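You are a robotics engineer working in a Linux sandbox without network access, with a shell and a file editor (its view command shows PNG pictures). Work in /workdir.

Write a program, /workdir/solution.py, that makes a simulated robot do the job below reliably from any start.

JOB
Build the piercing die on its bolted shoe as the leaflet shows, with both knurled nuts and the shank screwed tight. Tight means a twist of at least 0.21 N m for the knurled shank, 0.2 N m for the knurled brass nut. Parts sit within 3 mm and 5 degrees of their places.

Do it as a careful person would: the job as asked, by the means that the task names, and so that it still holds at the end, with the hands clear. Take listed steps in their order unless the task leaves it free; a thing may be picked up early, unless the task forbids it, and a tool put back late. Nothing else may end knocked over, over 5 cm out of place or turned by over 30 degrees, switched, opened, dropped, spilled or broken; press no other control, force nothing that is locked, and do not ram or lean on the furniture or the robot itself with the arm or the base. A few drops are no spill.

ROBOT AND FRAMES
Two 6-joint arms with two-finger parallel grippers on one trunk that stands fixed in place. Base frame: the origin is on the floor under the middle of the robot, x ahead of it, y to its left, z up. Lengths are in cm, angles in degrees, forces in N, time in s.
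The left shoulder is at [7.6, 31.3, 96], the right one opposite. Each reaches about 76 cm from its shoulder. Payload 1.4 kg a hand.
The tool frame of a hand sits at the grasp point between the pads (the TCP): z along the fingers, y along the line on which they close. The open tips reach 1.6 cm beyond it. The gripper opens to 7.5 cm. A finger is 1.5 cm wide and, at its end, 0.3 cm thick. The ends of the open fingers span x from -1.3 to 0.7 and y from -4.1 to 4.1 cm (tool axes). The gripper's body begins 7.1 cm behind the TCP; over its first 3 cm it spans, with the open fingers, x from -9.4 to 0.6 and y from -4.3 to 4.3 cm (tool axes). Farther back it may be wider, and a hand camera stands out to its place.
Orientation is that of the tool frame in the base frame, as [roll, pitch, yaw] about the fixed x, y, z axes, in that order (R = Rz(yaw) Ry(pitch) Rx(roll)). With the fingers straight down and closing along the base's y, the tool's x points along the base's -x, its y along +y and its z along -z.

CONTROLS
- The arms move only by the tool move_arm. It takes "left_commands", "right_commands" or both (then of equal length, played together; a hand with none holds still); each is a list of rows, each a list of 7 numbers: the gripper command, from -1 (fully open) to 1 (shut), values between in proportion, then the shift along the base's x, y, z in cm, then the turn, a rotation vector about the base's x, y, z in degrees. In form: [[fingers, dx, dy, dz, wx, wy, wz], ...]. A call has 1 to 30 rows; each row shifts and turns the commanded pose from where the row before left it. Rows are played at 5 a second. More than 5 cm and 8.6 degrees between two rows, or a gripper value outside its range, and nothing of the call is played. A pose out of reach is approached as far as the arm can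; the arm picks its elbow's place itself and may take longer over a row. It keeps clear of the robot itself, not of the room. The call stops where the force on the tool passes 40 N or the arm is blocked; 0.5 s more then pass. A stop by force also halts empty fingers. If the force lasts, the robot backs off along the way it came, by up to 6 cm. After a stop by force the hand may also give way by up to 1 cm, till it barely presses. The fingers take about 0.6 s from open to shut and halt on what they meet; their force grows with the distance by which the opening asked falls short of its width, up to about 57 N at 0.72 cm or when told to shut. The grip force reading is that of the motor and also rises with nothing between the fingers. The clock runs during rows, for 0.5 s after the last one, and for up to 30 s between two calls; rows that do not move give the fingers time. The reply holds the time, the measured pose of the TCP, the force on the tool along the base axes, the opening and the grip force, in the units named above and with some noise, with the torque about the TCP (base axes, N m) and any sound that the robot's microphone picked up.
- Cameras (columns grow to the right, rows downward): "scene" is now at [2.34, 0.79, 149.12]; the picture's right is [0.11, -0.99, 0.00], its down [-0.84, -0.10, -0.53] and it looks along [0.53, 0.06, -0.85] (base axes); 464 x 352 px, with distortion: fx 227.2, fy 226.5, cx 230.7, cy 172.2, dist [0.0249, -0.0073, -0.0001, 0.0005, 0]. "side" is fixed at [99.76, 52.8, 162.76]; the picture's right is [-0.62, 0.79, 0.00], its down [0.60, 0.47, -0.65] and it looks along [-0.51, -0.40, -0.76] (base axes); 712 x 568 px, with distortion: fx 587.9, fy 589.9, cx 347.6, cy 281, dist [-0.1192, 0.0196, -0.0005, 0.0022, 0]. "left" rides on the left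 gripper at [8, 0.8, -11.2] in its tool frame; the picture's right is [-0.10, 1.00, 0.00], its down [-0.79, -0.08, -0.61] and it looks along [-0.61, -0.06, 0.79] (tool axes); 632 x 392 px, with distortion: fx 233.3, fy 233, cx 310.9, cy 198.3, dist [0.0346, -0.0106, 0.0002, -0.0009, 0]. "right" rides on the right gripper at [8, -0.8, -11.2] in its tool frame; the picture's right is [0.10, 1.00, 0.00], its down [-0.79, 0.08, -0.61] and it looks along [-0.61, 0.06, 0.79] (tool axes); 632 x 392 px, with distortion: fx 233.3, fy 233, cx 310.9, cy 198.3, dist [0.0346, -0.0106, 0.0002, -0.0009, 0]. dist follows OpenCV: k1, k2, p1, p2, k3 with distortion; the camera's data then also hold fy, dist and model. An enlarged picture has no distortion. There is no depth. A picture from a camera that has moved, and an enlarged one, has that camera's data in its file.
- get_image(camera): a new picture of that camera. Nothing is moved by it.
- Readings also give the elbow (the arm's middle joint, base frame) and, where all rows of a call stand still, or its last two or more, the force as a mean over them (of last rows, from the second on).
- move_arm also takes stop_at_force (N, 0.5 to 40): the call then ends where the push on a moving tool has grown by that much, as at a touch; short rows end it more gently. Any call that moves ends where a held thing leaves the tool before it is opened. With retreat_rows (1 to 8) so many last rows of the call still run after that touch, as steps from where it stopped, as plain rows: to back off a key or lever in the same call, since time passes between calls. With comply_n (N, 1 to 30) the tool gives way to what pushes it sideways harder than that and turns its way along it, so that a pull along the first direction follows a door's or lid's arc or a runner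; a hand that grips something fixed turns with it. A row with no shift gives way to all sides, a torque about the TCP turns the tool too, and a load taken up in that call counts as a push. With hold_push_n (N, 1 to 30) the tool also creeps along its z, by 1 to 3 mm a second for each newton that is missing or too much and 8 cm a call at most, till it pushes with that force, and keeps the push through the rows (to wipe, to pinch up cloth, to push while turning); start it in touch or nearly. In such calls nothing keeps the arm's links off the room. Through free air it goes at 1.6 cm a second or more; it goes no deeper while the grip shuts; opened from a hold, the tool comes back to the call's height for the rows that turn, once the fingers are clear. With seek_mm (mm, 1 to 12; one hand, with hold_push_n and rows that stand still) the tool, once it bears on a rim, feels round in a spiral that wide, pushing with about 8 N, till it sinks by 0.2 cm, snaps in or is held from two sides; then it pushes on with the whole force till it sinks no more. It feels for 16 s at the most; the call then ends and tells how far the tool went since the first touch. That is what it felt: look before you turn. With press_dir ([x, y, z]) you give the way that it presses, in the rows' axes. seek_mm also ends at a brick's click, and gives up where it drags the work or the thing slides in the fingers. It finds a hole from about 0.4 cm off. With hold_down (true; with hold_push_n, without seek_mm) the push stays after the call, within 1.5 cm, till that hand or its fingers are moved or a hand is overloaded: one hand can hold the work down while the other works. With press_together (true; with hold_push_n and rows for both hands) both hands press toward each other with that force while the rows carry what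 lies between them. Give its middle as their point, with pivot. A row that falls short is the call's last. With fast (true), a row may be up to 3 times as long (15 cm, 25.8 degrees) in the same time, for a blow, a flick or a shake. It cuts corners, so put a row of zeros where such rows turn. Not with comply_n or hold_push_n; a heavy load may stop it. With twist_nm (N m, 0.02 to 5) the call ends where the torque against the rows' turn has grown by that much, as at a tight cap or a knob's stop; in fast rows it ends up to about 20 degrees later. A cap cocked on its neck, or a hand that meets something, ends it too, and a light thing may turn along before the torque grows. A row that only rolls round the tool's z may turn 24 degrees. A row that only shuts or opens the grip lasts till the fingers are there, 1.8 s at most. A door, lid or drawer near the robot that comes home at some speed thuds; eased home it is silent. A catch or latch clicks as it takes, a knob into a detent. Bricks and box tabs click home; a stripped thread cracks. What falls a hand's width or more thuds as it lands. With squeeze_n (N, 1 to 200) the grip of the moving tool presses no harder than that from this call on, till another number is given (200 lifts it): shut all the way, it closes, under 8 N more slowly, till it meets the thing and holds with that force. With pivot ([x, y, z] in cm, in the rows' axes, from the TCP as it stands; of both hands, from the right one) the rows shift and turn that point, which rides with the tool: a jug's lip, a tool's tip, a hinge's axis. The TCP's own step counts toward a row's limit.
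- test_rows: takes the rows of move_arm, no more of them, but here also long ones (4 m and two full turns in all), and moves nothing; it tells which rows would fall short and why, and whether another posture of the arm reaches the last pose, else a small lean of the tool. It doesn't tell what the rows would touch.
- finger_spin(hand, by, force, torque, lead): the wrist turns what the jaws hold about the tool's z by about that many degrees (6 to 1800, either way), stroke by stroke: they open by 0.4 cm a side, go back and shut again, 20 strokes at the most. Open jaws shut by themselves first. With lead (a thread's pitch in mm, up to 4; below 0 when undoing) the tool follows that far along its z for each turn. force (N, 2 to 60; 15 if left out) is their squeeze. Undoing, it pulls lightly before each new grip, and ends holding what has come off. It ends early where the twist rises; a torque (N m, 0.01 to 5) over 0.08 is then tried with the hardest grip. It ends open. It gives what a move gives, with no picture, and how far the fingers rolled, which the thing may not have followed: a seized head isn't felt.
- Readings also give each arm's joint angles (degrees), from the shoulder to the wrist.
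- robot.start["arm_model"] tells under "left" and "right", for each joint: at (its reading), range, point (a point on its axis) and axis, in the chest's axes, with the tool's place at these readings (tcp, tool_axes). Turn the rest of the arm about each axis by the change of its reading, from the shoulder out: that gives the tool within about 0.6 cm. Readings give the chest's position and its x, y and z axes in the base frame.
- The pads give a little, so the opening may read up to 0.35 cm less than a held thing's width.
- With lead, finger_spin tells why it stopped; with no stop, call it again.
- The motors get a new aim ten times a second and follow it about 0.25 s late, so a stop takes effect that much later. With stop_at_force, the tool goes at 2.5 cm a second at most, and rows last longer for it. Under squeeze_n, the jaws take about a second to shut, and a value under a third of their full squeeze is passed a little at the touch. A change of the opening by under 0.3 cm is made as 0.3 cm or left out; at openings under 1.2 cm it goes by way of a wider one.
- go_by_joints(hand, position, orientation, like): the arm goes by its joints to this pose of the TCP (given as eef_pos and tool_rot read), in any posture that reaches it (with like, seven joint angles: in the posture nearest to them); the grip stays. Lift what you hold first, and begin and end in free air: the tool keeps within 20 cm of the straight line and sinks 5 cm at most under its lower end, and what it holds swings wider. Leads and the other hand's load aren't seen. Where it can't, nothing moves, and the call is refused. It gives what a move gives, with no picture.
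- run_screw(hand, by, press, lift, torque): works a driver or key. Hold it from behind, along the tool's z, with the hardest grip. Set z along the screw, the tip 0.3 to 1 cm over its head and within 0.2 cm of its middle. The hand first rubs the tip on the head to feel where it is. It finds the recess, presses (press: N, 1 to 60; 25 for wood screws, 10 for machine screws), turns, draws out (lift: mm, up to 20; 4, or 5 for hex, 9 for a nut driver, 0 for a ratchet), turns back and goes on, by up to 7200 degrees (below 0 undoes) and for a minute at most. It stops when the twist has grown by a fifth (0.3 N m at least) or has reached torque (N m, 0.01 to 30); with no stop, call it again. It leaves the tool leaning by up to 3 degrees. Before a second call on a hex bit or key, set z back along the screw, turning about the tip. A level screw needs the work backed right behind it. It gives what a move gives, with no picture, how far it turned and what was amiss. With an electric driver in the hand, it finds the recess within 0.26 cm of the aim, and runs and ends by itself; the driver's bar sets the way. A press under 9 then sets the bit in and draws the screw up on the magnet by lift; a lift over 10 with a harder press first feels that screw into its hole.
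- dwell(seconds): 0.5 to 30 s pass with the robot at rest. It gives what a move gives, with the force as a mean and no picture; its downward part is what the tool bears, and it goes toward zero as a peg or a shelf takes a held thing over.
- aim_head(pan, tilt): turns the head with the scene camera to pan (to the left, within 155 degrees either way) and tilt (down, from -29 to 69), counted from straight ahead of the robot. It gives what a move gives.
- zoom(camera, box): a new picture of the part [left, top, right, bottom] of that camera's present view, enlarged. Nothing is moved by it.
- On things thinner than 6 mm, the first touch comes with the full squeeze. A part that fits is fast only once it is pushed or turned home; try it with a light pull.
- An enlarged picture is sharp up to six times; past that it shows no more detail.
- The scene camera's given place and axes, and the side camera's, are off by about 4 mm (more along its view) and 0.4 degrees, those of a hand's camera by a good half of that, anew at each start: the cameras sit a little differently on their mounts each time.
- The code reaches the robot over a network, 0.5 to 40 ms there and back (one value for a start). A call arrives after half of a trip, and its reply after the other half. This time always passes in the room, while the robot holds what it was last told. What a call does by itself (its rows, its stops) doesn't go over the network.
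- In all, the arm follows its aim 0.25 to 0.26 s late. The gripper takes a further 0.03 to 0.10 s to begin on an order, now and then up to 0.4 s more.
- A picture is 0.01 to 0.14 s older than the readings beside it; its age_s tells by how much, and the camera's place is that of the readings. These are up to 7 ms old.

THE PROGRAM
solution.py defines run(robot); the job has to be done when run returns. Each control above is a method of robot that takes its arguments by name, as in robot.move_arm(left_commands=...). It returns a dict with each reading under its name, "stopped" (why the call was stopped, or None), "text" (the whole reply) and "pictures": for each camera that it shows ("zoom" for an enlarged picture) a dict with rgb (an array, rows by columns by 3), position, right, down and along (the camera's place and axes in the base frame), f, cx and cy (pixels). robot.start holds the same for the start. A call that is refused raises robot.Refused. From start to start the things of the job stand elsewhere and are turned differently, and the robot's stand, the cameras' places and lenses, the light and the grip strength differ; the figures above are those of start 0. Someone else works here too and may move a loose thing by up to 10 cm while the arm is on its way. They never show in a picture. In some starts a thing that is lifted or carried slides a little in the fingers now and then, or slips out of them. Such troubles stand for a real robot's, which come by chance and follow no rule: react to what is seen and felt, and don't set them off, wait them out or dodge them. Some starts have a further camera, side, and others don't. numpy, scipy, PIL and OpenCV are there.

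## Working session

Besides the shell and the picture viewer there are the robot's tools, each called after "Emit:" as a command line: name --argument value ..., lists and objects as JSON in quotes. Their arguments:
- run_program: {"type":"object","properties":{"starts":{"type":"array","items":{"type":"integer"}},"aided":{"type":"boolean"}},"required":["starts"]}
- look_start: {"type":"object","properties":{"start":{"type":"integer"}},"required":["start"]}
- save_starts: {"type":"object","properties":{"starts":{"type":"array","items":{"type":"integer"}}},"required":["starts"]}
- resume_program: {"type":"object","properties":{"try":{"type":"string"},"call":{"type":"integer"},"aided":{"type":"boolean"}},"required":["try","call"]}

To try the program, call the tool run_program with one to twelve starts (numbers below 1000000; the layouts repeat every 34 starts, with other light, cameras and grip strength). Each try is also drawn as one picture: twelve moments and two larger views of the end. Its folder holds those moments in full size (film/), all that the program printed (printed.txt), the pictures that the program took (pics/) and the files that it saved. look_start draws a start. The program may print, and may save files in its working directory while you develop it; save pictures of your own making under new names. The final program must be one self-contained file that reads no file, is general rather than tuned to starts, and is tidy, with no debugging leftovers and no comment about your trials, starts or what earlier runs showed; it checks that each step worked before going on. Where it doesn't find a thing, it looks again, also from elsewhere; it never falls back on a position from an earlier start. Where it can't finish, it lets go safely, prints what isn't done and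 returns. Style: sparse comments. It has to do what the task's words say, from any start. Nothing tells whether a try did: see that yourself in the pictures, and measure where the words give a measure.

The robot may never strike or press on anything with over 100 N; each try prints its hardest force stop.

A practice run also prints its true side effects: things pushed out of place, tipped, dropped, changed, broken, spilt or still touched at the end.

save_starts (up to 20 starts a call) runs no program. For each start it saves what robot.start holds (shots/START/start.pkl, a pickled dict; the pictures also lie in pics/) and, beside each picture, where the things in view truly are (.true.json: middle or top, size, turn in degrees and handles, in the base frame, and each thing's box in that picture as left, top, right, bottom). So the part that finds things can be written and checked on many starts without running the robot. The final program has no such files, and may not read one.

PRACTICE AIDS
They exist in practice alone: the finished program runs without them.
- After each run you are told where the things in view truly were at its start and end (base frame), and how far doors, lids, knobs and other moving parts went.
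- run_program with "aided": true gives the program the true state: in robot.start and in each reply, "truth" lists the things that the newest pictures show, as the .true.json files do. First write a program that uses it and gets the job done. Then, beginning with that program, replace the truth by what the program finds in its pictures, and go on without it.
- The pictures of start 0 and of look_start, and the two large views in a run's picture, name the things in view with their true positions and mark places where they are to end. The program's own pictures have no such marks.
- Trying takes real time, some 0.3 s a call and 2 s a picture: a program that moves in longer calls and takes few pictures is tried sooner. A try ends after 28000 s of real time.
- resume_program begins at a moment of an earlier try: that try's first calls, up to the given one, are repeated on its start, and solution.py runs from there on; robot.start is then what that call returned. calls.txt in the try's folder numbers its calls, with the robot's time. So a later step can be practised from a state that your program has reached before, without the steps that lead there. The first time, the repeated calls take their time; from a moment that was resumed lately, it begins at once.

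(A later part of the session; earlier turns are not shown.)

```bash
cd /workdir && awk '$1>=480 && $1<=556' runs/019_start19/log.txt | cut -c1-220 | sed 's/bias.*play/play/; s/play \[[^]]*\]//; s/shift \[[^]]*\]//'
```

```text
480 686   seat look 0.91 0.92 0.83 held [ 0.   -0.    0.    0.01  0.02 -0.  ] hand [-0.06  0.08  0.04 -0.06  0.05  0.07]
480 686   hover [-0.09  0.08 -0.04 -0.04  0.05  0.11] 2.1
481 688       move [ 0  0  0  0 -1 -1] lag [ 0.01 -0.07 -0.17  0.91 -0.09 -0.06]  e 59  [ 0  0  0 
482 688       move [ 0  0  0  1  0 -1] lag [-0.    0.06  0.07 -0.63 -0.09  0.17]  e 59  
483 689       move [ 0  0  0 -1  0  1] lag [-0.04 -0.02  0.83 -0.42  0.07  0.04]  e 59  [ 0  0 -1 
483 689   steered [-0.   -0.    0.13 -0.04 -0.03 -0.7 ] 0.6
484 691       move [0 1 0 0 0 0] lag [ 0.02  0.69 -0.89  0.97 -0.02  0.12]  e 59  [ 0  0  1 -1  0 
484 691   dipped [-0.04 -0.03 -0.18 -0.11  0.07 -0.76]
485 692       move [0 1 0 0 0 0] lag [ 0.28  0.39 -0.13  0.14 -0.01 -0.04]  e 59  [-1  0  0  0  0 
485 692   dipped [-0.14 -0.14 -0.94 -0.6   0.58 -0.77]
486 694       move [-1  1  1 -1  1  1] lag [ 0.03  0.35 -0.1  -0.07 -0.05  0.1 ]  e 65  
486 694   lowered [ 0.02 -0.    0.2   0.17 -0.13 -0.02] 
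487 695       move [ 0 -1 -1  1  0  0] lag [ 0.04 -0.18 -0.14 -0.24  0.05 -0.01]  e 62  
488 695   check bush 0.78 [ 0.03 -0.04 -0.    0.04  0.02 -0.  ] hand [ 0.13 -0.1  -0.06 -0.03 -0.03  0.  ]
488 695 checkpoint {'move_arm': (325, 1353), 'zoom': (161, 159), 'aim_head': (1, 2), 'get_image': (1, 1)} cpu 69
488 695 checkpoint {'move_arm': (325, 1353), 'zoom': (161, 159), 'aim_head': (1, 2), 'get_image': (1, 1)} cpu 69
488 695 HOLDER 0 right cost 7.7 tilt 31 elbow 45/64 [ 69.87 -48.07  74.  ] [-0.  0.  1.] final
489 701       move [-1  1  1 -1  1  1] lag [ 0.22 -2.19 -0.35 -0.52  0.28 -0.09]  e 44  
490 701   look holder 0.21 body [-0.38  0.09 -0.   -0.01 -0.    4.67] hand [ 0.16 -0.01  0.35  0.05 -0.01 -0.01]
490 701   look holder 0.33 body [-0.03  0.16 -0.    0.03  0.02 -5.49] hand [ 0.04 -0.53  0.14 -0.21 -0.12  0.17]
490 701   look holder 0.44 body [ 0.01 -0.04  0.    0.05 -0.01 -1.16] hand [-0.04  0.11 -0.06 -0.24  0.07  0.04]
490 701   look holder 0.43 body [ 0.03 -0.03  0.    0.07 -0.   -3.51] hand [-0.12  0.07 -0.04 -0.36  0.01  0.09]
490 701   look holder 0.45 body [ 0.   -0.04  0.    0.02  0.01 -0.18] hand [-0.01  0.12 -0.1  -0.09 -0.02  0.02]
490 701   look holder 0.38 body [ 0.04 -0.03  0.    0.02  0.02 -0.72] hand [-0.14  0.06 -0.02 -0.13 -0.08  0.03]
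490 701   look holder 0.20 body [-0.04  0.11 -0.    0.   -0.   -1.61] hand [ 0.11 -0.35  0.14 -0.05  0.01  0.08]
490 701 HOLDER 0 right cost 7.4 tilt 17 elbow 47/85 [ 72.95 -45.9   74.  ] [ 0. -0.  1.] final
491 706       move [ 1  1  1 -1 -1 -1] lag [-0.08  1.54 -0.22 -0.12  0.03 -0.13]  e 46  
492 706   look holder 0.12 body [ 0.06  0.07 -0.    0.   -0.    1.22] hand [-0.02 -0.02  0.05 -0.02  0.01 -0.01]
492 706   look holder 0.26 body [ 0.05  0.02  0.01  0.02 -0.02 -1.94] hand [-0.11 -0.06 -0.32 -0.07  0.19  0.01]
492 706   look holder 0.29 body [ 0.09 -0.01  0.01 -0.   -0.01 -0.09] hand [-0.2   0.01 -0.32  0.03  0.17 -0.02]
492 706   look holder 0.23 body [ 0.07 -0.    0.01 -0.01  0.01  1.67] hand [-0.15 -0.   -0.22  0.07  0.04 -0.06]
492 706   look holder 0.26 body [ 0.04 -0.01  0.01 -0.   -0.02  0.81] hand [-0.09  0.01 -0.28  0.04  0.17 -0.03]
492 706   look holder 0.20 body [0.04 0.03 0.   0.   0.   0.97] hand [-0.1  -0.07 -0.16 -0.02  0.06 -0.06]
492 706   look holder 0.20 body [ 0.01 -0.01  0.   -0.    0.   -0.21] hand [-0.02  0.03 -0.04  0.02  0.01  0.01]
492 706 TROUBLE 
493 712       move [-1 -1  1  1  1 -1] lag [-0.24 -0.18  0.96 -0.43  0.09  0.03]  e 99  
506 713 survey for ['holder']
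506 713   found holder 0.99 [ 69.88 -48.08  74.  ] [-0.  0.  1.]
506 713 HOLDER 0 right cost 7.9 tilt 31 elbow 44/65 [ 69.88 -48.08  74.  ] [-0.  0.  1.] final
507 719       move [ 1  1 -1 -1  1  1] lag [ 0.31  0.25 -0.72  0.58 -0.16  0.14]  e 43  
508 719   look holder 1.01 body [ 0.15  0.04 -0.   -0.06 -0.02 -0.05] hand [-0.04 -0.    0.32  0.38  0.1   0.01]
509 721       move [ 1  1  0 -1 -1  1] lag [-0.25  0.08  0.23  0.09  0.13  0.  ]  e 43  
510 721   look holder 1.00 body [ 0.    0.01  0.01  0.01 -0.02  0.03] hand [-0.05 -0.06 -0.07 -0.02  0.05 -0.01]
511 722       move [-1  1  1 -1  1 -1] lag [-0.11  0.2  -1.27  0.69 -0.01  0.02]  e 45  
512 723       move [-1  0  0 -1  1 -1] lag [-0.15 -0.21 -0.16  0.71  0.2  -0.  ]  e 45  
513 724       move [ 1  0 -1  1 -1  1] lag [ 0.05  0.22 -0.62  0.2  -0.03 -0.25]  e 44  
514 725       move [ 0  0  0 -1  0 -1] lag [0.03 0.12 0.14 0.36 0.09 0.02]  e 44  
514 725   before grip [ 0.25 -0.09  0.3   0.05 -1.01  0.11]
515 726   gripped 0.87 51.0 [ 0.25 -0.1   0.32  0.05 -1.    0.11]
516 728       move [ 0 -1 -1  1  0  0] lag [ 0.01  1.49  1.38  3.38 -0.7  -0.04]  e 41  [0 0 0 0 1
517 732       move [ 1  1  1 -1 -1 -1] lag [ 0.03 -0.61  1.25 -2.09  2.88  0.09]  e 57  
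518 732   seat look 0.97 0.98 0.76 held [-0.01  0.03 -0.08  0.07  0.49 -0.29] hand [ 0.03  0.12 -0.11 -0.14 -0.17  0.35]
519 735       move [-1 -1  1 -1  1  1] lag [-0.05  1.1  -0.31  1.18  0.79 -0.24]  e 64  
520 735   seat look 0.99 1.00 0.74 held [ 0.    0.01 -0.01 -0.    0.   -0.03] hand [-0.12 -0.03 -0.14 -0.18  0.15  0.06]
520 735   hover [ 0.36  0.24  1.08  0.89 -1.68 -0.01] 4.5
521 737       move [ 0  1  0  1  1 -1] lag [-0.3   0.84 -0.05  0.06  0.38 -0.02]  e 64  [1 0 0 0 0
522 738       move [0 1 0 0 1 0] lag [ 0.07  0.08  0.13 -0.06  0.44  0.  ]  e 64  
523 739       move [0 0 0 0 1 0] lag [ 0.28  0.19  1.37 -0.9  -0.05 -0.47]  e 63  [-1  0 -1  1  0 
524 739       move [0 1 0 1 0 0] lag [-0.01  0.31  0.16  0.31  0.02  0.07]  e 63  
525 740       move [0 1 0 1 0 0] lag [ 0.01  0.4  -0.15  0.57  0.   -0.04]  e 63  
525 740   steered [ 0.16  0.19  0.34  0.2  -0.48  0.06] 3.0
526 742       move [0 1 0 0 0 0] lag [-0.06  0.4   1.03 -0.8   0.09  0.65]  e 63  [ 0  0 -1  1  0 
526 742   dipped [ 0.21  0.25 -0.01  0.09 -0.32 -0.12]
527 743       move [0 1 0 0 0 0] lag [ 0.01  0.95  1.26 -1.02  0.67  0.11]  e 62  [ 0  0 -1  1 -1 
527 743   dipped [ 0.33  0.29  0.01 -0.04 -0.41 -0.25]
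528 743   seat look 0.96 0.97 0.77 held [ 0.    0.01 -0.01 -0.01 -0.17 -0.05] hand [ 0.12 -0.05 -0.02 -0.05  0.03 -0.02]
528 743   probed [ 0.45  0.26 -0.01 -0.1  -0.54 -0.4 ]
529 746       move [ 0 -1  0  0  0  0] lag [ 0.07 -0.64  1.32 -1.39  0.13  0.68]  e 61  [ 0  0 -1 
530 746   seat look 0.97 0.98 0.76 held [ 0.    0.   -0.    0.    0.01 -0.01] hand [-0.03  0.01  0.05  0.07 -0.06  0.05]
530 746   hover [ 0.45  0.22 -0.13 -0.32 -0.39 -0.6 ] 9.0
531 748       move [ 0 -1  0  1  1  1] lag [ 0.02 -0.12 -0.11 -0.01  0.17  0.27]  e 61  
532 749       move [ 0 -1  0  0  0 -1] lag [-0.06 -0.3   0.91 -0.9   0.13  0.54]  e 60  [ 0  0 -1 
533 749       move [0 0 0 0 1 1] lag [ 0.03  0.19 -0.74  1.04 -0.1  -0.24]  e 61  [ 0  0  1 -1  0 
534 750       move [0 0 0 0 0 1] lag [ 0.02 -0.13  0.2  -0.69  0.03  0.28]  e 61  [0 0 0 1 0 0]
535 751       move [ 0  0  0  0 -1  1] lag [ 0.08 -0.04  0.16 -0.08 -0.04  0.08]  e 60  
535 751   steered [ 0.1  -0.01  0.07 -0.93  0.86 -0.03] 1.9
536 751   seat look 0.98 0.99 0.76 held [ 0.01  0.    0.   -0.02  0.01 -0.03] hand [-0.05  0.05 -0.05  0.02 -0.03  0.07]
536 751   hover [ 0.08  0.01  0.02 -0.93  0.83 -0.08] 1.7
537 753       move [0 0 0 1 1 0] lag [ 0.    0.05 -0.12  0.33 -0.17 -0.53]  e 61  [0 0 0 0 0 1]
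538 754       move [ 0  0  0  1 -1 -1] lag [-0.06 -0.19  0.72 -0.59 -0.06  0.3 ]  e 60  [ 0  0 -1 
539 754       move [ 0  0  0 -1  0  1] lag [ 0.03  0.01  0.28 -0.15 -0.01  0.14]  e 60  
540 755       move [0 0 0 0 0 1] lag [ 0.04  1.27 -0.25  0.72 -0.06  0.19]  e 60  [ 0 -1  0 -1  0 
541 756       move [0 1 0 0 0 0] lag [-0.03 -0.52  1.06 -1.08 -0.03  0.04]  e 60  [ 0  0 -1  1  0 
541 756   steered [ 0.01  0.01 -0.16 -1.25  1.34 -0.08] 1.7
542 756   seat look 0.97 0.98 0.77 held [ 0.   -0.   -0.01  0.01 -0.    0.07] hand [ 0.01 -0.    0.03  0.04 -0.02  0.04]
542 756   hover [ 0.02 -0.   -0.13 -1.2   1.31  0.02] 1.6
543 758       move [ 0 -1  0  0  0  0] lag [ 0.06 -0.09 -0.14  0.15  0.06 -0.07]  e 60  
544 759       move [ 0 -1  0  0  1  0] lag [ 0.01  0.38 -1.1   1.51 -0.06 -0.62]  e 60  [ 0  0  1 
545 760       move [ 0  0  0  1  0 -1] lag [-0.06 -0.13  0.01 -0.31  0.05  0.11]  e 60  
546 760       move [ 0  0  0 -1  0  0] lag [-0.01 -0.1   0.06  0.33 -0.03  0.  ]  e 60  
547 761       move [0 0 0 1 0 0] lag [ 0.02  0.13 -0.27  0.13 -0.01 -0.13]  e 61  
547 761   steered [-0.05 -0.05 -0.1  -0.76  1.19 -0.13] 1.4
548 762       move [0 1 0 0 0 0] lag [-0.05  0.33 -0.02  0.17  0.09  0.13]  e 61  
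548 762   dipped [-0.06 -0.05 -0.38 -0.88  1.3  -0.16]
549 764       move [0 1 0 0 0 0] lag [ 0.05 -0.28  0.88 -0.18 -0.03  0.08]  e 60  [ 0  0 -1  0  0 
549 764   dipped [-0.14 -0.14 -1.32 -1.59  1.98 -0.24]
550 765       move [ 0 -1 -1  1  0  0] lag [ 0.05 -0.86 -2.05 -0.58 -2.36 -0.08]  e 57  [0 0 0 0 1
551 767       move [ 0 -1 -1  1  0  0] lag [ 0.27 -0.37 -0.08 -0.52 -0.04 -0.08]  e 54  [-1  0  0 
552 767   check holder 0.93 [-0.04 -0.08 -0.02 -0.09 -0.03 -0.04] hand [ 0.03  0.03 -0.06 -0.07  0.28 -0.07]
552 767 checkpoint {'move_arm': (365, 1480), 'zoom': (183, 176), 'aim_head': (2, 3), 'get_image': (2, 2)} cpu 87
552 767 checkpoint {'move_arm': (365, 1480), 'zoom': (183, 176), 'aim_head': (2, 3), 'get_image': (2, 2)} cpu 87
552 767 PUNCH -1.6 left cost 7.4 tilt 30 elbow 56/57 [56.69 25.54 74.6 ] [0. 0. 1.] final
553 775       move [-1 -1  1  1  1  1] lag [-0.37  0.1  -0.81 -0.43  0.79  0.06]  e 101  
554 780       move [-1  1 -1 -1 -1 -1] lag [-0.01 -0.3  -0.15  0.09 -0.25 -0.25]  e 52  
555 780   look punch 0.95 body [ 0.04 -0.   -0.   -0.06 -0.07  0.  ] hand [-0.02 -0.    0.2   0.    0.01  0.  ]
556 781       move [ 0  1  1 -1 -1 -1] lag [-0.07 -0.25  0.7  -0.66  0.15 -0.01]  e 53  
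```

```bash
cd /workdir && ls runs/019_start19/tr | grep "^0490\|^0492\|^0508"; python3 - <<'E'
import cv2,numpy as np
R='runs/019_start19/tr/'
ims=[cv2.imread(R+n) for n in ('0490_look.jpg','0490_look____.jpg','0492_look.jpg','0508_look.jpg')]
cv2.imwrite('pics/m.png',np.vstack([np.hstack(ims[:2]),np.hstack(ims[2:])]))
E
python3 /tmp/p5.py 019_start19 right | tail -50
```

```text
0490_look.jpg
0490_look.pkl
0490_look_.jpg
0490_look_.pkl
0490_look__.jpg
0490_look__.pkl
0490_look___.jpg
0490_look___.pkl
0490_look____.jpg
0490_look____.pkl
0490_look_____.jpg
0490_look_____.pkl
0490_look______.jpg
0490_look______.pkl
0492_look.jpg
0492_look.pkl
0492_look_.jpg
0492_look_.pkl
0492_look__.jpg
0492_look__.pkl
0492_look___.jpg
0492_look___.pkl
0492_look____.jpg
0492_look____.pkl
0492_look_____.jpg
0492_look_____.pkl
0492_look______.jpg
0492_look______.pkl
0508_look.jpg
0508_look.pkl
471 look q [-19.4  33.3 113.4  -3.0   9.2  19.4] d [ -0.3   0.3  -0.6   4.5   2.3  -1.8] dq [ -0.8   1.6  -2.6   4.2   2.3  -2.9]
477 seat q [ 44.0  49.4  56.7  37.3  -5.9  -2.9] d [ -0.2  -1.3  -1.3   0.0   4.6  -1.5] dq [ -1.7   1.0  -0.4   2.8   2.7  -1.7]
480 seat q [ 43.5  48.7  59.1  33.2  -5.8  -3.2] d [ -0.4  -1.1  -1.5  -0.1   4.7  -1.3] dq [ -1.4   1.3  -0.7   3.1   2.6  -1.9]
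488 check q [ 43.2  49.9  61.9  30.3  -5.7  -3.2] d [ -0.4  -1.1  -1.5  -0.1   4.6  -1.3] dq [ -1.4   1.4  -0.7   3.0   2.6  -1.6]
490 look q [-21.4  71.6  43.6  21.7  27.3  30.7] d [ -0.3   0.2  -1.0   4.6   3.4  -1.0] dq [ -0.5   6.3 -11.9   9.2   2.0  -2.7]
492 look q [-11.8  67.5  45.6  12.4  -4.8   0.3] d [ -0.2  -0.3  -1.5   3.9   2.3  -0.9] dq [ -1.0   4.3  -7.2   6.2   2.1  -2.6]
508 look q [-21.3  69.8  43.0  21.4  27.9  31.1] d [ -0.5  -0.2  -0.8   4.9   3.3  -1.3] dq [ -1.0   5.4 -10.4   8.5   2.1  -2.9]
510 look q [-20.5  71.7  42.8  19.1  26.9  31.3] d [ -0.5  -0.2  -0.9   5.0   3.4  -1.2] dq [ -1.1   5.3 -10.2   8.4   2.3  -2.9]
518 seat q [ 47.7  50.0  57.1  56.0 -54.3 -67.5] d [  0.3  -1.2  -1.2   0.7   2.2  -1.5] dq [ -1.7   0.3   1.0   0.3   2.1  -0.7]
520 seat q [ 47.4  46.8  64.2  46.8 -52.0 -66.8] d [  0.0  -1.0  -1.5   0.6   2.5  -1.1] dq [ -1.3   0.5   1.1   0.5   2.2  -1.0]
528 seat q [ 47.4  50.4  61.7  48.7 -51.8 -67.3] d [  0.1  -1.1  -1.2   0.6   2.4  -1.3] dq [ -1.5   0.5   0.8   0.6   2.1  -0.7]
530 seat q [ 47.3  49.9  60.8  49.6 -51.9 -67.7] d [  0.1  -1.0  -1.4   0.5   2.5  -1.1] dq [ -1.4   0.6   1.0   0.4   2.2  -0.7]
536 seat q [ 47.2  49.8  60.4  50.9 -51.2 -66.9] d [  0.0  -1.0  -1.4   0.6   2.4  -1.2] dq [ -1.3   0.4   1.2   0.3   2.1  -0.8]
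542 seat q [ 47.2  50.5  59.5  51.8 -50.9 -67.0] d [  0.1  -1.0  -1.2   0.5   2.3  -1.2] dq [ -1.4   0.3   1.2   0.2   2.0  -0.7]
552 check q [ 47.1  52.1  53.6  62.5 -48.8 -67.2] d [  0.0  -1.0  -1.2   0.4   2.5  -1.7] dq [ -1.4   0.9   0.2   1.2   2.0  -1.1]
608 check q [ 30.9  57.1  33.7  80.4   6.7  60.1] d [ -0.7  -1.1  -0.6  -0.3   4.4  -3.5] dq [ -1.4   3.2  -5.0   5.4   1.7  -2.3]
654 look q [-20.5  44.5  94.4  57.2  -8.7  22.4] d [ -0.3   0.3   0.3   1.8   2.5  -4.0] dq [ -1.0   2.1  -3.4   4.6   1.7  -2.6]
656 look q [-20.2  46.6  95.9  53.3  -9.1  22.9] d [ -0.4   0.2   0.3   1.9   2.3  -4.1] dq [ -1.1   1.9  -3.3   4.6   1.8  -2.5]
663 seat q [ 25.4  51.2  53.6  65.8  18.3 -105.6] d [  0.1  -1.1  -0.4   0.1   4.8  -3.3] dq [ -1.6   2.3  -3.2   4.6   1.9  -2.1]
666 seat q [ 25.5  49.6  59.5  60.4  17.5 -106.3] d [  0.1  -1.1  -0.5   0.2   4.9  -3.1] dq [ -1.6   2.2  -2.8   4.4   2.0  -2.0]
673 check q [ 25.4  49.7  60.5  59.1  17.6 -106.5] d [  0.0  -1.0  -0.5   0.1   4.8  -3.1] dq [ -1.5   2.1  -2.6   4.2   1.9  -2.0]
675 look q [  4.7  63.1  48.5  66.3  -2.5  34.5] d [ -0.7  -0.2  -0.2   1.8   3.2  -3.3] dq [ -1.0   2.9  -5.0   5.2   2.0  -2.3]
677 look q [  4.7  65.2  47.9  65.1  -2.4  34.1] d [ -0.7  -0.3  -0.2   1.7   3.1  -3.3] dq [ -1.1   2.9  -5.1   5.2   1.9  -2.3]
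689 look q [-24.4  20.1 135.0  15.9  48.8  85.2] d [ -0.5   0.3   0.3   4.2   4.3  -2.0] dq [ -0.7   1.3  -2.5   5.1   1.8  -2.4]
691 look q [-24.7  23.4 136.0  10.4  49.0  83.5] d [ -0.5   0.3   0.2   4.1   4.2  -1.9] dq [ -0.7   1.2  -2.4   4.9   1.8  -2.3]
698 seat q [ 19.1  45.3  72.2  47.0  41.9 -104.5] d [  0.5  -1.1  -0.2   0.4   5.9  -2.3] dq [ -1.7   2.4  -3.6   5.5   2.0  -1.6]
701 seat q [ 19.5  45.2  75.1  43.1  41.5 -104.8] d [  0.4  -1.1  -0.3   0.3   6.0  -2.2] dq [ -1.7   2.5  -3.7   5.9   2.0  -1.4]
704 seat q [ 19.4  46.3  75.5  42.5  41.6 -104.6] d [  0.5  -1.1  -0.2   0.2   6.1  -2.3] dq [ -1.7   2.7  -4.3   6.3   1.9  -1.5]
706 check q [ 19.3  44.1  73.1  47.5  41.7 -104.5] d [  0.4  -0.9  -0.3   0.1   6.2  -2.3] dq [ -1.4   2.7  -3.9   5.8   1.8  -1.8]
708 check q [ 28.2  49.2  47.4  64.7  35.2  68.9] d [ -0.0  -1.0  -0.1  -0.1   5.2  -2.4] dq [ -1.6   4.0  -7.5   7.1   2.0  -1.8]
710 check q [ 27.5  49.4  59.7  52.9  36.0  69.5] d [ -0.3  -1.0  -0.4  -0.3   5.3  -2.3] dq [ -1.4   2.6  -4.0   5.1   1.8  -1.9]
715 check q [ 27.4  50.2  58.0  53.1  36.6  69.0] d [ -0.6  -1.1  -0.6  -0.4   6.1  -2.0] dq [ -1.4   2.8  -4.1   5.9   2.1  -1.6]
719 check q [ 27.2  49.4  59.4  52.3  36.6  69.2] d [ -0.6  -1.0  -0.6  -0.5   5.9  -1.8] dq [ -1.3   2.6  -3.8   5.8   1.9  -1.4]
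723 check q [ 27.1  49.0  60.4  51.5  37.1  68.6] d [ -0.6  -1.0  -0.6  -0.6   5.8  -1.9] dq [ -1.3   2.5  -3.6   5.6   1.8  -1.5]
726 check q [ 27.3  49.2  60.1  51.8  36.4  69.0] d [ -0.6  -1.0  -0.6  -0.5   5.8  -1.9] dq [ -1.3   2.5  -3.7   5.6   1.9  -1.5]
729 check q [ 27.5  49.3  60.0  52.2  35.9  69.3] d [ -0.6  -1.0  -0.6  -0.5   5.8  -2.0] dq [ -1.3   2.5  -3.7   5.6   1.9  -1.6]
733 check q [ 27.2  49.2  60.4  51.0  36.9  68.9] d [ -0.7  -1.1  -0.6  -0.5   5.8  -1.8] dq [ -1.3   2.4  -3.6   5.8   2.0  -1.3]
737 check q [ 27.3  49.9  58.9  52.9  36.2  69.0] d [ -0.6  -1.0  -0.6  -0.5   5.8  -1.9] dq [ -1.3   2.6  -3.7   5.7   1.9  -1.5]
740 check q [ 27.6  49.5  60.0  51.6  35.8  68.9] d [ -0.6  -1.1  -0.6  -0.5   5.8  -2.0] dq [ -1.3   2.5  -3.7   5.7   1.9  -1.5]
744 check q [ 27.1  49.3  60.7  50.9  37.1  69.3] d [ -0.6  -1.0  -0.6  -0.4   6.0  -1.9] dq [ -1.4   2.6  -3.9   5.8   2.0  -1.5]
747 check q [ 27.5  49.7  59.9  51.7  36.1  69.0] d [ -0.6  -1.0  -0.5  -0.5   5.9  -1.9] dq [ -1.3   2.6  -4.0   5.9   1.9  -1.5]
750 check q [ 27.5  49.9  59.6  51.8  36.0  68.8] d [ -0.6  -1.0  -0.6  -0.5   5.9  -1.9] dq [ -1.3   2.7  -4.0   5.9   1.9  -1.6]
753 check q [ 27.6  49.4  60.4  51.5  35.9  69.0] d [ -0.6  -1.1  -0.6  -0.5   5.8  -2.0] dq [ -1.4   2.6  -3.8   5.7   1.9  -1.6]
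756 check q [ 27.6  49.7  60.2  51.4  36.1  69.0] d [ -0.6  -1.1  -0.5  -0.6   5.8  -2.0] dq [ -1.3   2.4  -3.6   5.7   1.8  -1.6]
759 check q [ 27.6  49.4  60.6  51.1  36.0  68.7] d [ -0.6  -1.0  -0.5  -0.6   5.8  -1.9] dq [ -1.3   2.5  -3.7   5.7   1.8  -1.6]
764 check q [ 27.6  49.4  60.3  51.8  36.0  68.9] d [ -0.5  -1.3  -0.6  -0.5   5.9  -2.1] dq [ -1.6   2.7  -3.9   6.0   2.0  -1.3]
769 check q [ 27.6  49.3  60.8  50.9  36.2  68.7] d [ -0.6  -1.0  -0.6  -0.5   5.9  -2.0] dq [ -1.3   2.5  -3.8   5.8   1.9  -1.6]
774 check q [ 27.6  48.9  61.2  50.7  36.2  68.7] d [ -0.6  -1.1  -0.5  -0.5   5.8  -1.9] dq [ -1.4   2.5  -3.7   5.8   1.9  -1.5]
780 check q [ 27.3  49.3  60.6  50.6  36.7  68.8] d [ -0.6  -1.1  -0.6  -0.5   5.8  -1.8] dq [ -1.4   2.4  -3.4   5.5   2.0  -1.4]
784 check q [ 39.0  30.1  85.2  21.7 -14.1 -10.7] d [ -0.2  -1.1  -1.4   0.6   4.1  -1.2] dq [ -1.7   0.9  -0.0   2.3   2.6  -1.6]
```

View /workdir/pics/m.png

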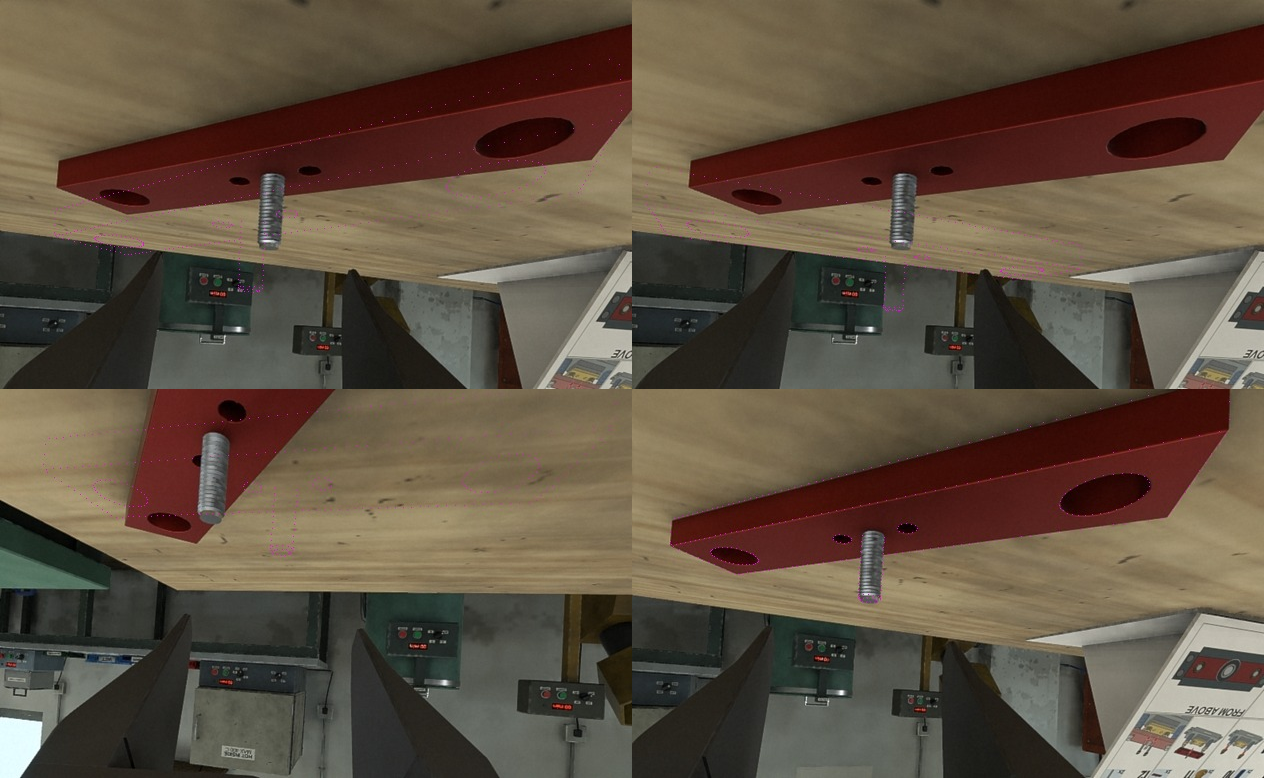

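```bash
cd /workdir && ls runs/019_start19/pics | head -8; ls runs/019_start19/pics | wc -l; sed -n 486,492p runs/019_start19/calls.txt | cut -c1-200; f=$(ls runs/019_start19/pics/*zoom*.json | head -20 | tail -1); echo $f; cat $f; grep -n "class View" -A32 src/c_fit.py
```

```text
000_left.json
000_left.png
000_right.json
000_right.png
000_scene.json
000_scene.png
000_side.json
000_side.png
552
486 693.7 s move_arm
487 695.2 s move_arm
488 695.3 s zoom
489 701.0 s move_arm
490 701.0 s zoom
491 705.5 s move_arm
492 705.6 s zoom
runs/019_start19/pics/040_zoom.json
{"position": [31.55, 34.54, 87.69], "right": [0.9574, 0.2867, 0.0333], "down": [0.1344, -0.5447, 0.8278], "along": [0.2555, -0.7881, -0.56], "f": 491.5, "cx": 295.9, "cy": 326.8, "age_s": 0.044}5:class View:
6-    """An undistorted picture and the pose of its camera."""
7-
8-    def __init__(self, pic):
9-        self.f, self.centre = pic['f'], np.array([pic['cx'], pic['cy']])
10-        rgb = np.ascontiguousarray(pic['rgb'])
11-        if pic.get('dist') is not None:
12-            lens = np.array([[self.f, 0, pic['cx']], [0, pic.get('fy', self.f), pic['cy']], [0, 0, 1]])
13-            square = np.array([[self.f, 0, pic['cx']], [0, self.f, pic['cy']], [0, 0, 1]])
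14-            rgb = cv2.undistort(rgb, lens, np.array(pic['dist'], float), None, square)
15-        u, _, v = np.linalg.svd(np.c_[pic['right'], pic['down'], pic['along']])
16-        self.pose = frame(pic['position'], u @ v)
17-        self.rgb = rgb
18-        self.size = np.array(rgb.shape[1::-1])
19-        soft = cv2.GaussianBlur(rgb.astype(np.float32), (0, 0), .8)
20-        self.tones = cv2.transform(soft, np.array([[.33, .34, .33], [.75, -.75, 0], [.4, .4, -.8]]))
21-        rows = self.tones[::4]
22-        grain = np.median((norm(np.diff(rows, axis=1)) / (rows[:, 1:, 0] + 25))[rows[:, 1:, 0] > 0])
23-        self.faint = max(.012, 1.6 * grain)
24-
25-    @property
26-    def eye(self):
27-        return self.pose[:3, 3]
28-
29-    def project(self, P):
30-        C = apply(inv(self.pose), P)
31-        return C[..., :2] / np.maximum(C[..., 2:], 1e-3) * self.f + self.centre
32-
33-    def ray(self, uv):
34-        uv = (np.asarray(uv, float) - self.centre) / self.f
35-        return np.concatenate([uv, np.ones(uv.shape[:-1] + (1,))], -1) @ self.pose[:3, :3].T
36-
37-    def on_level(self, uv, z):
```

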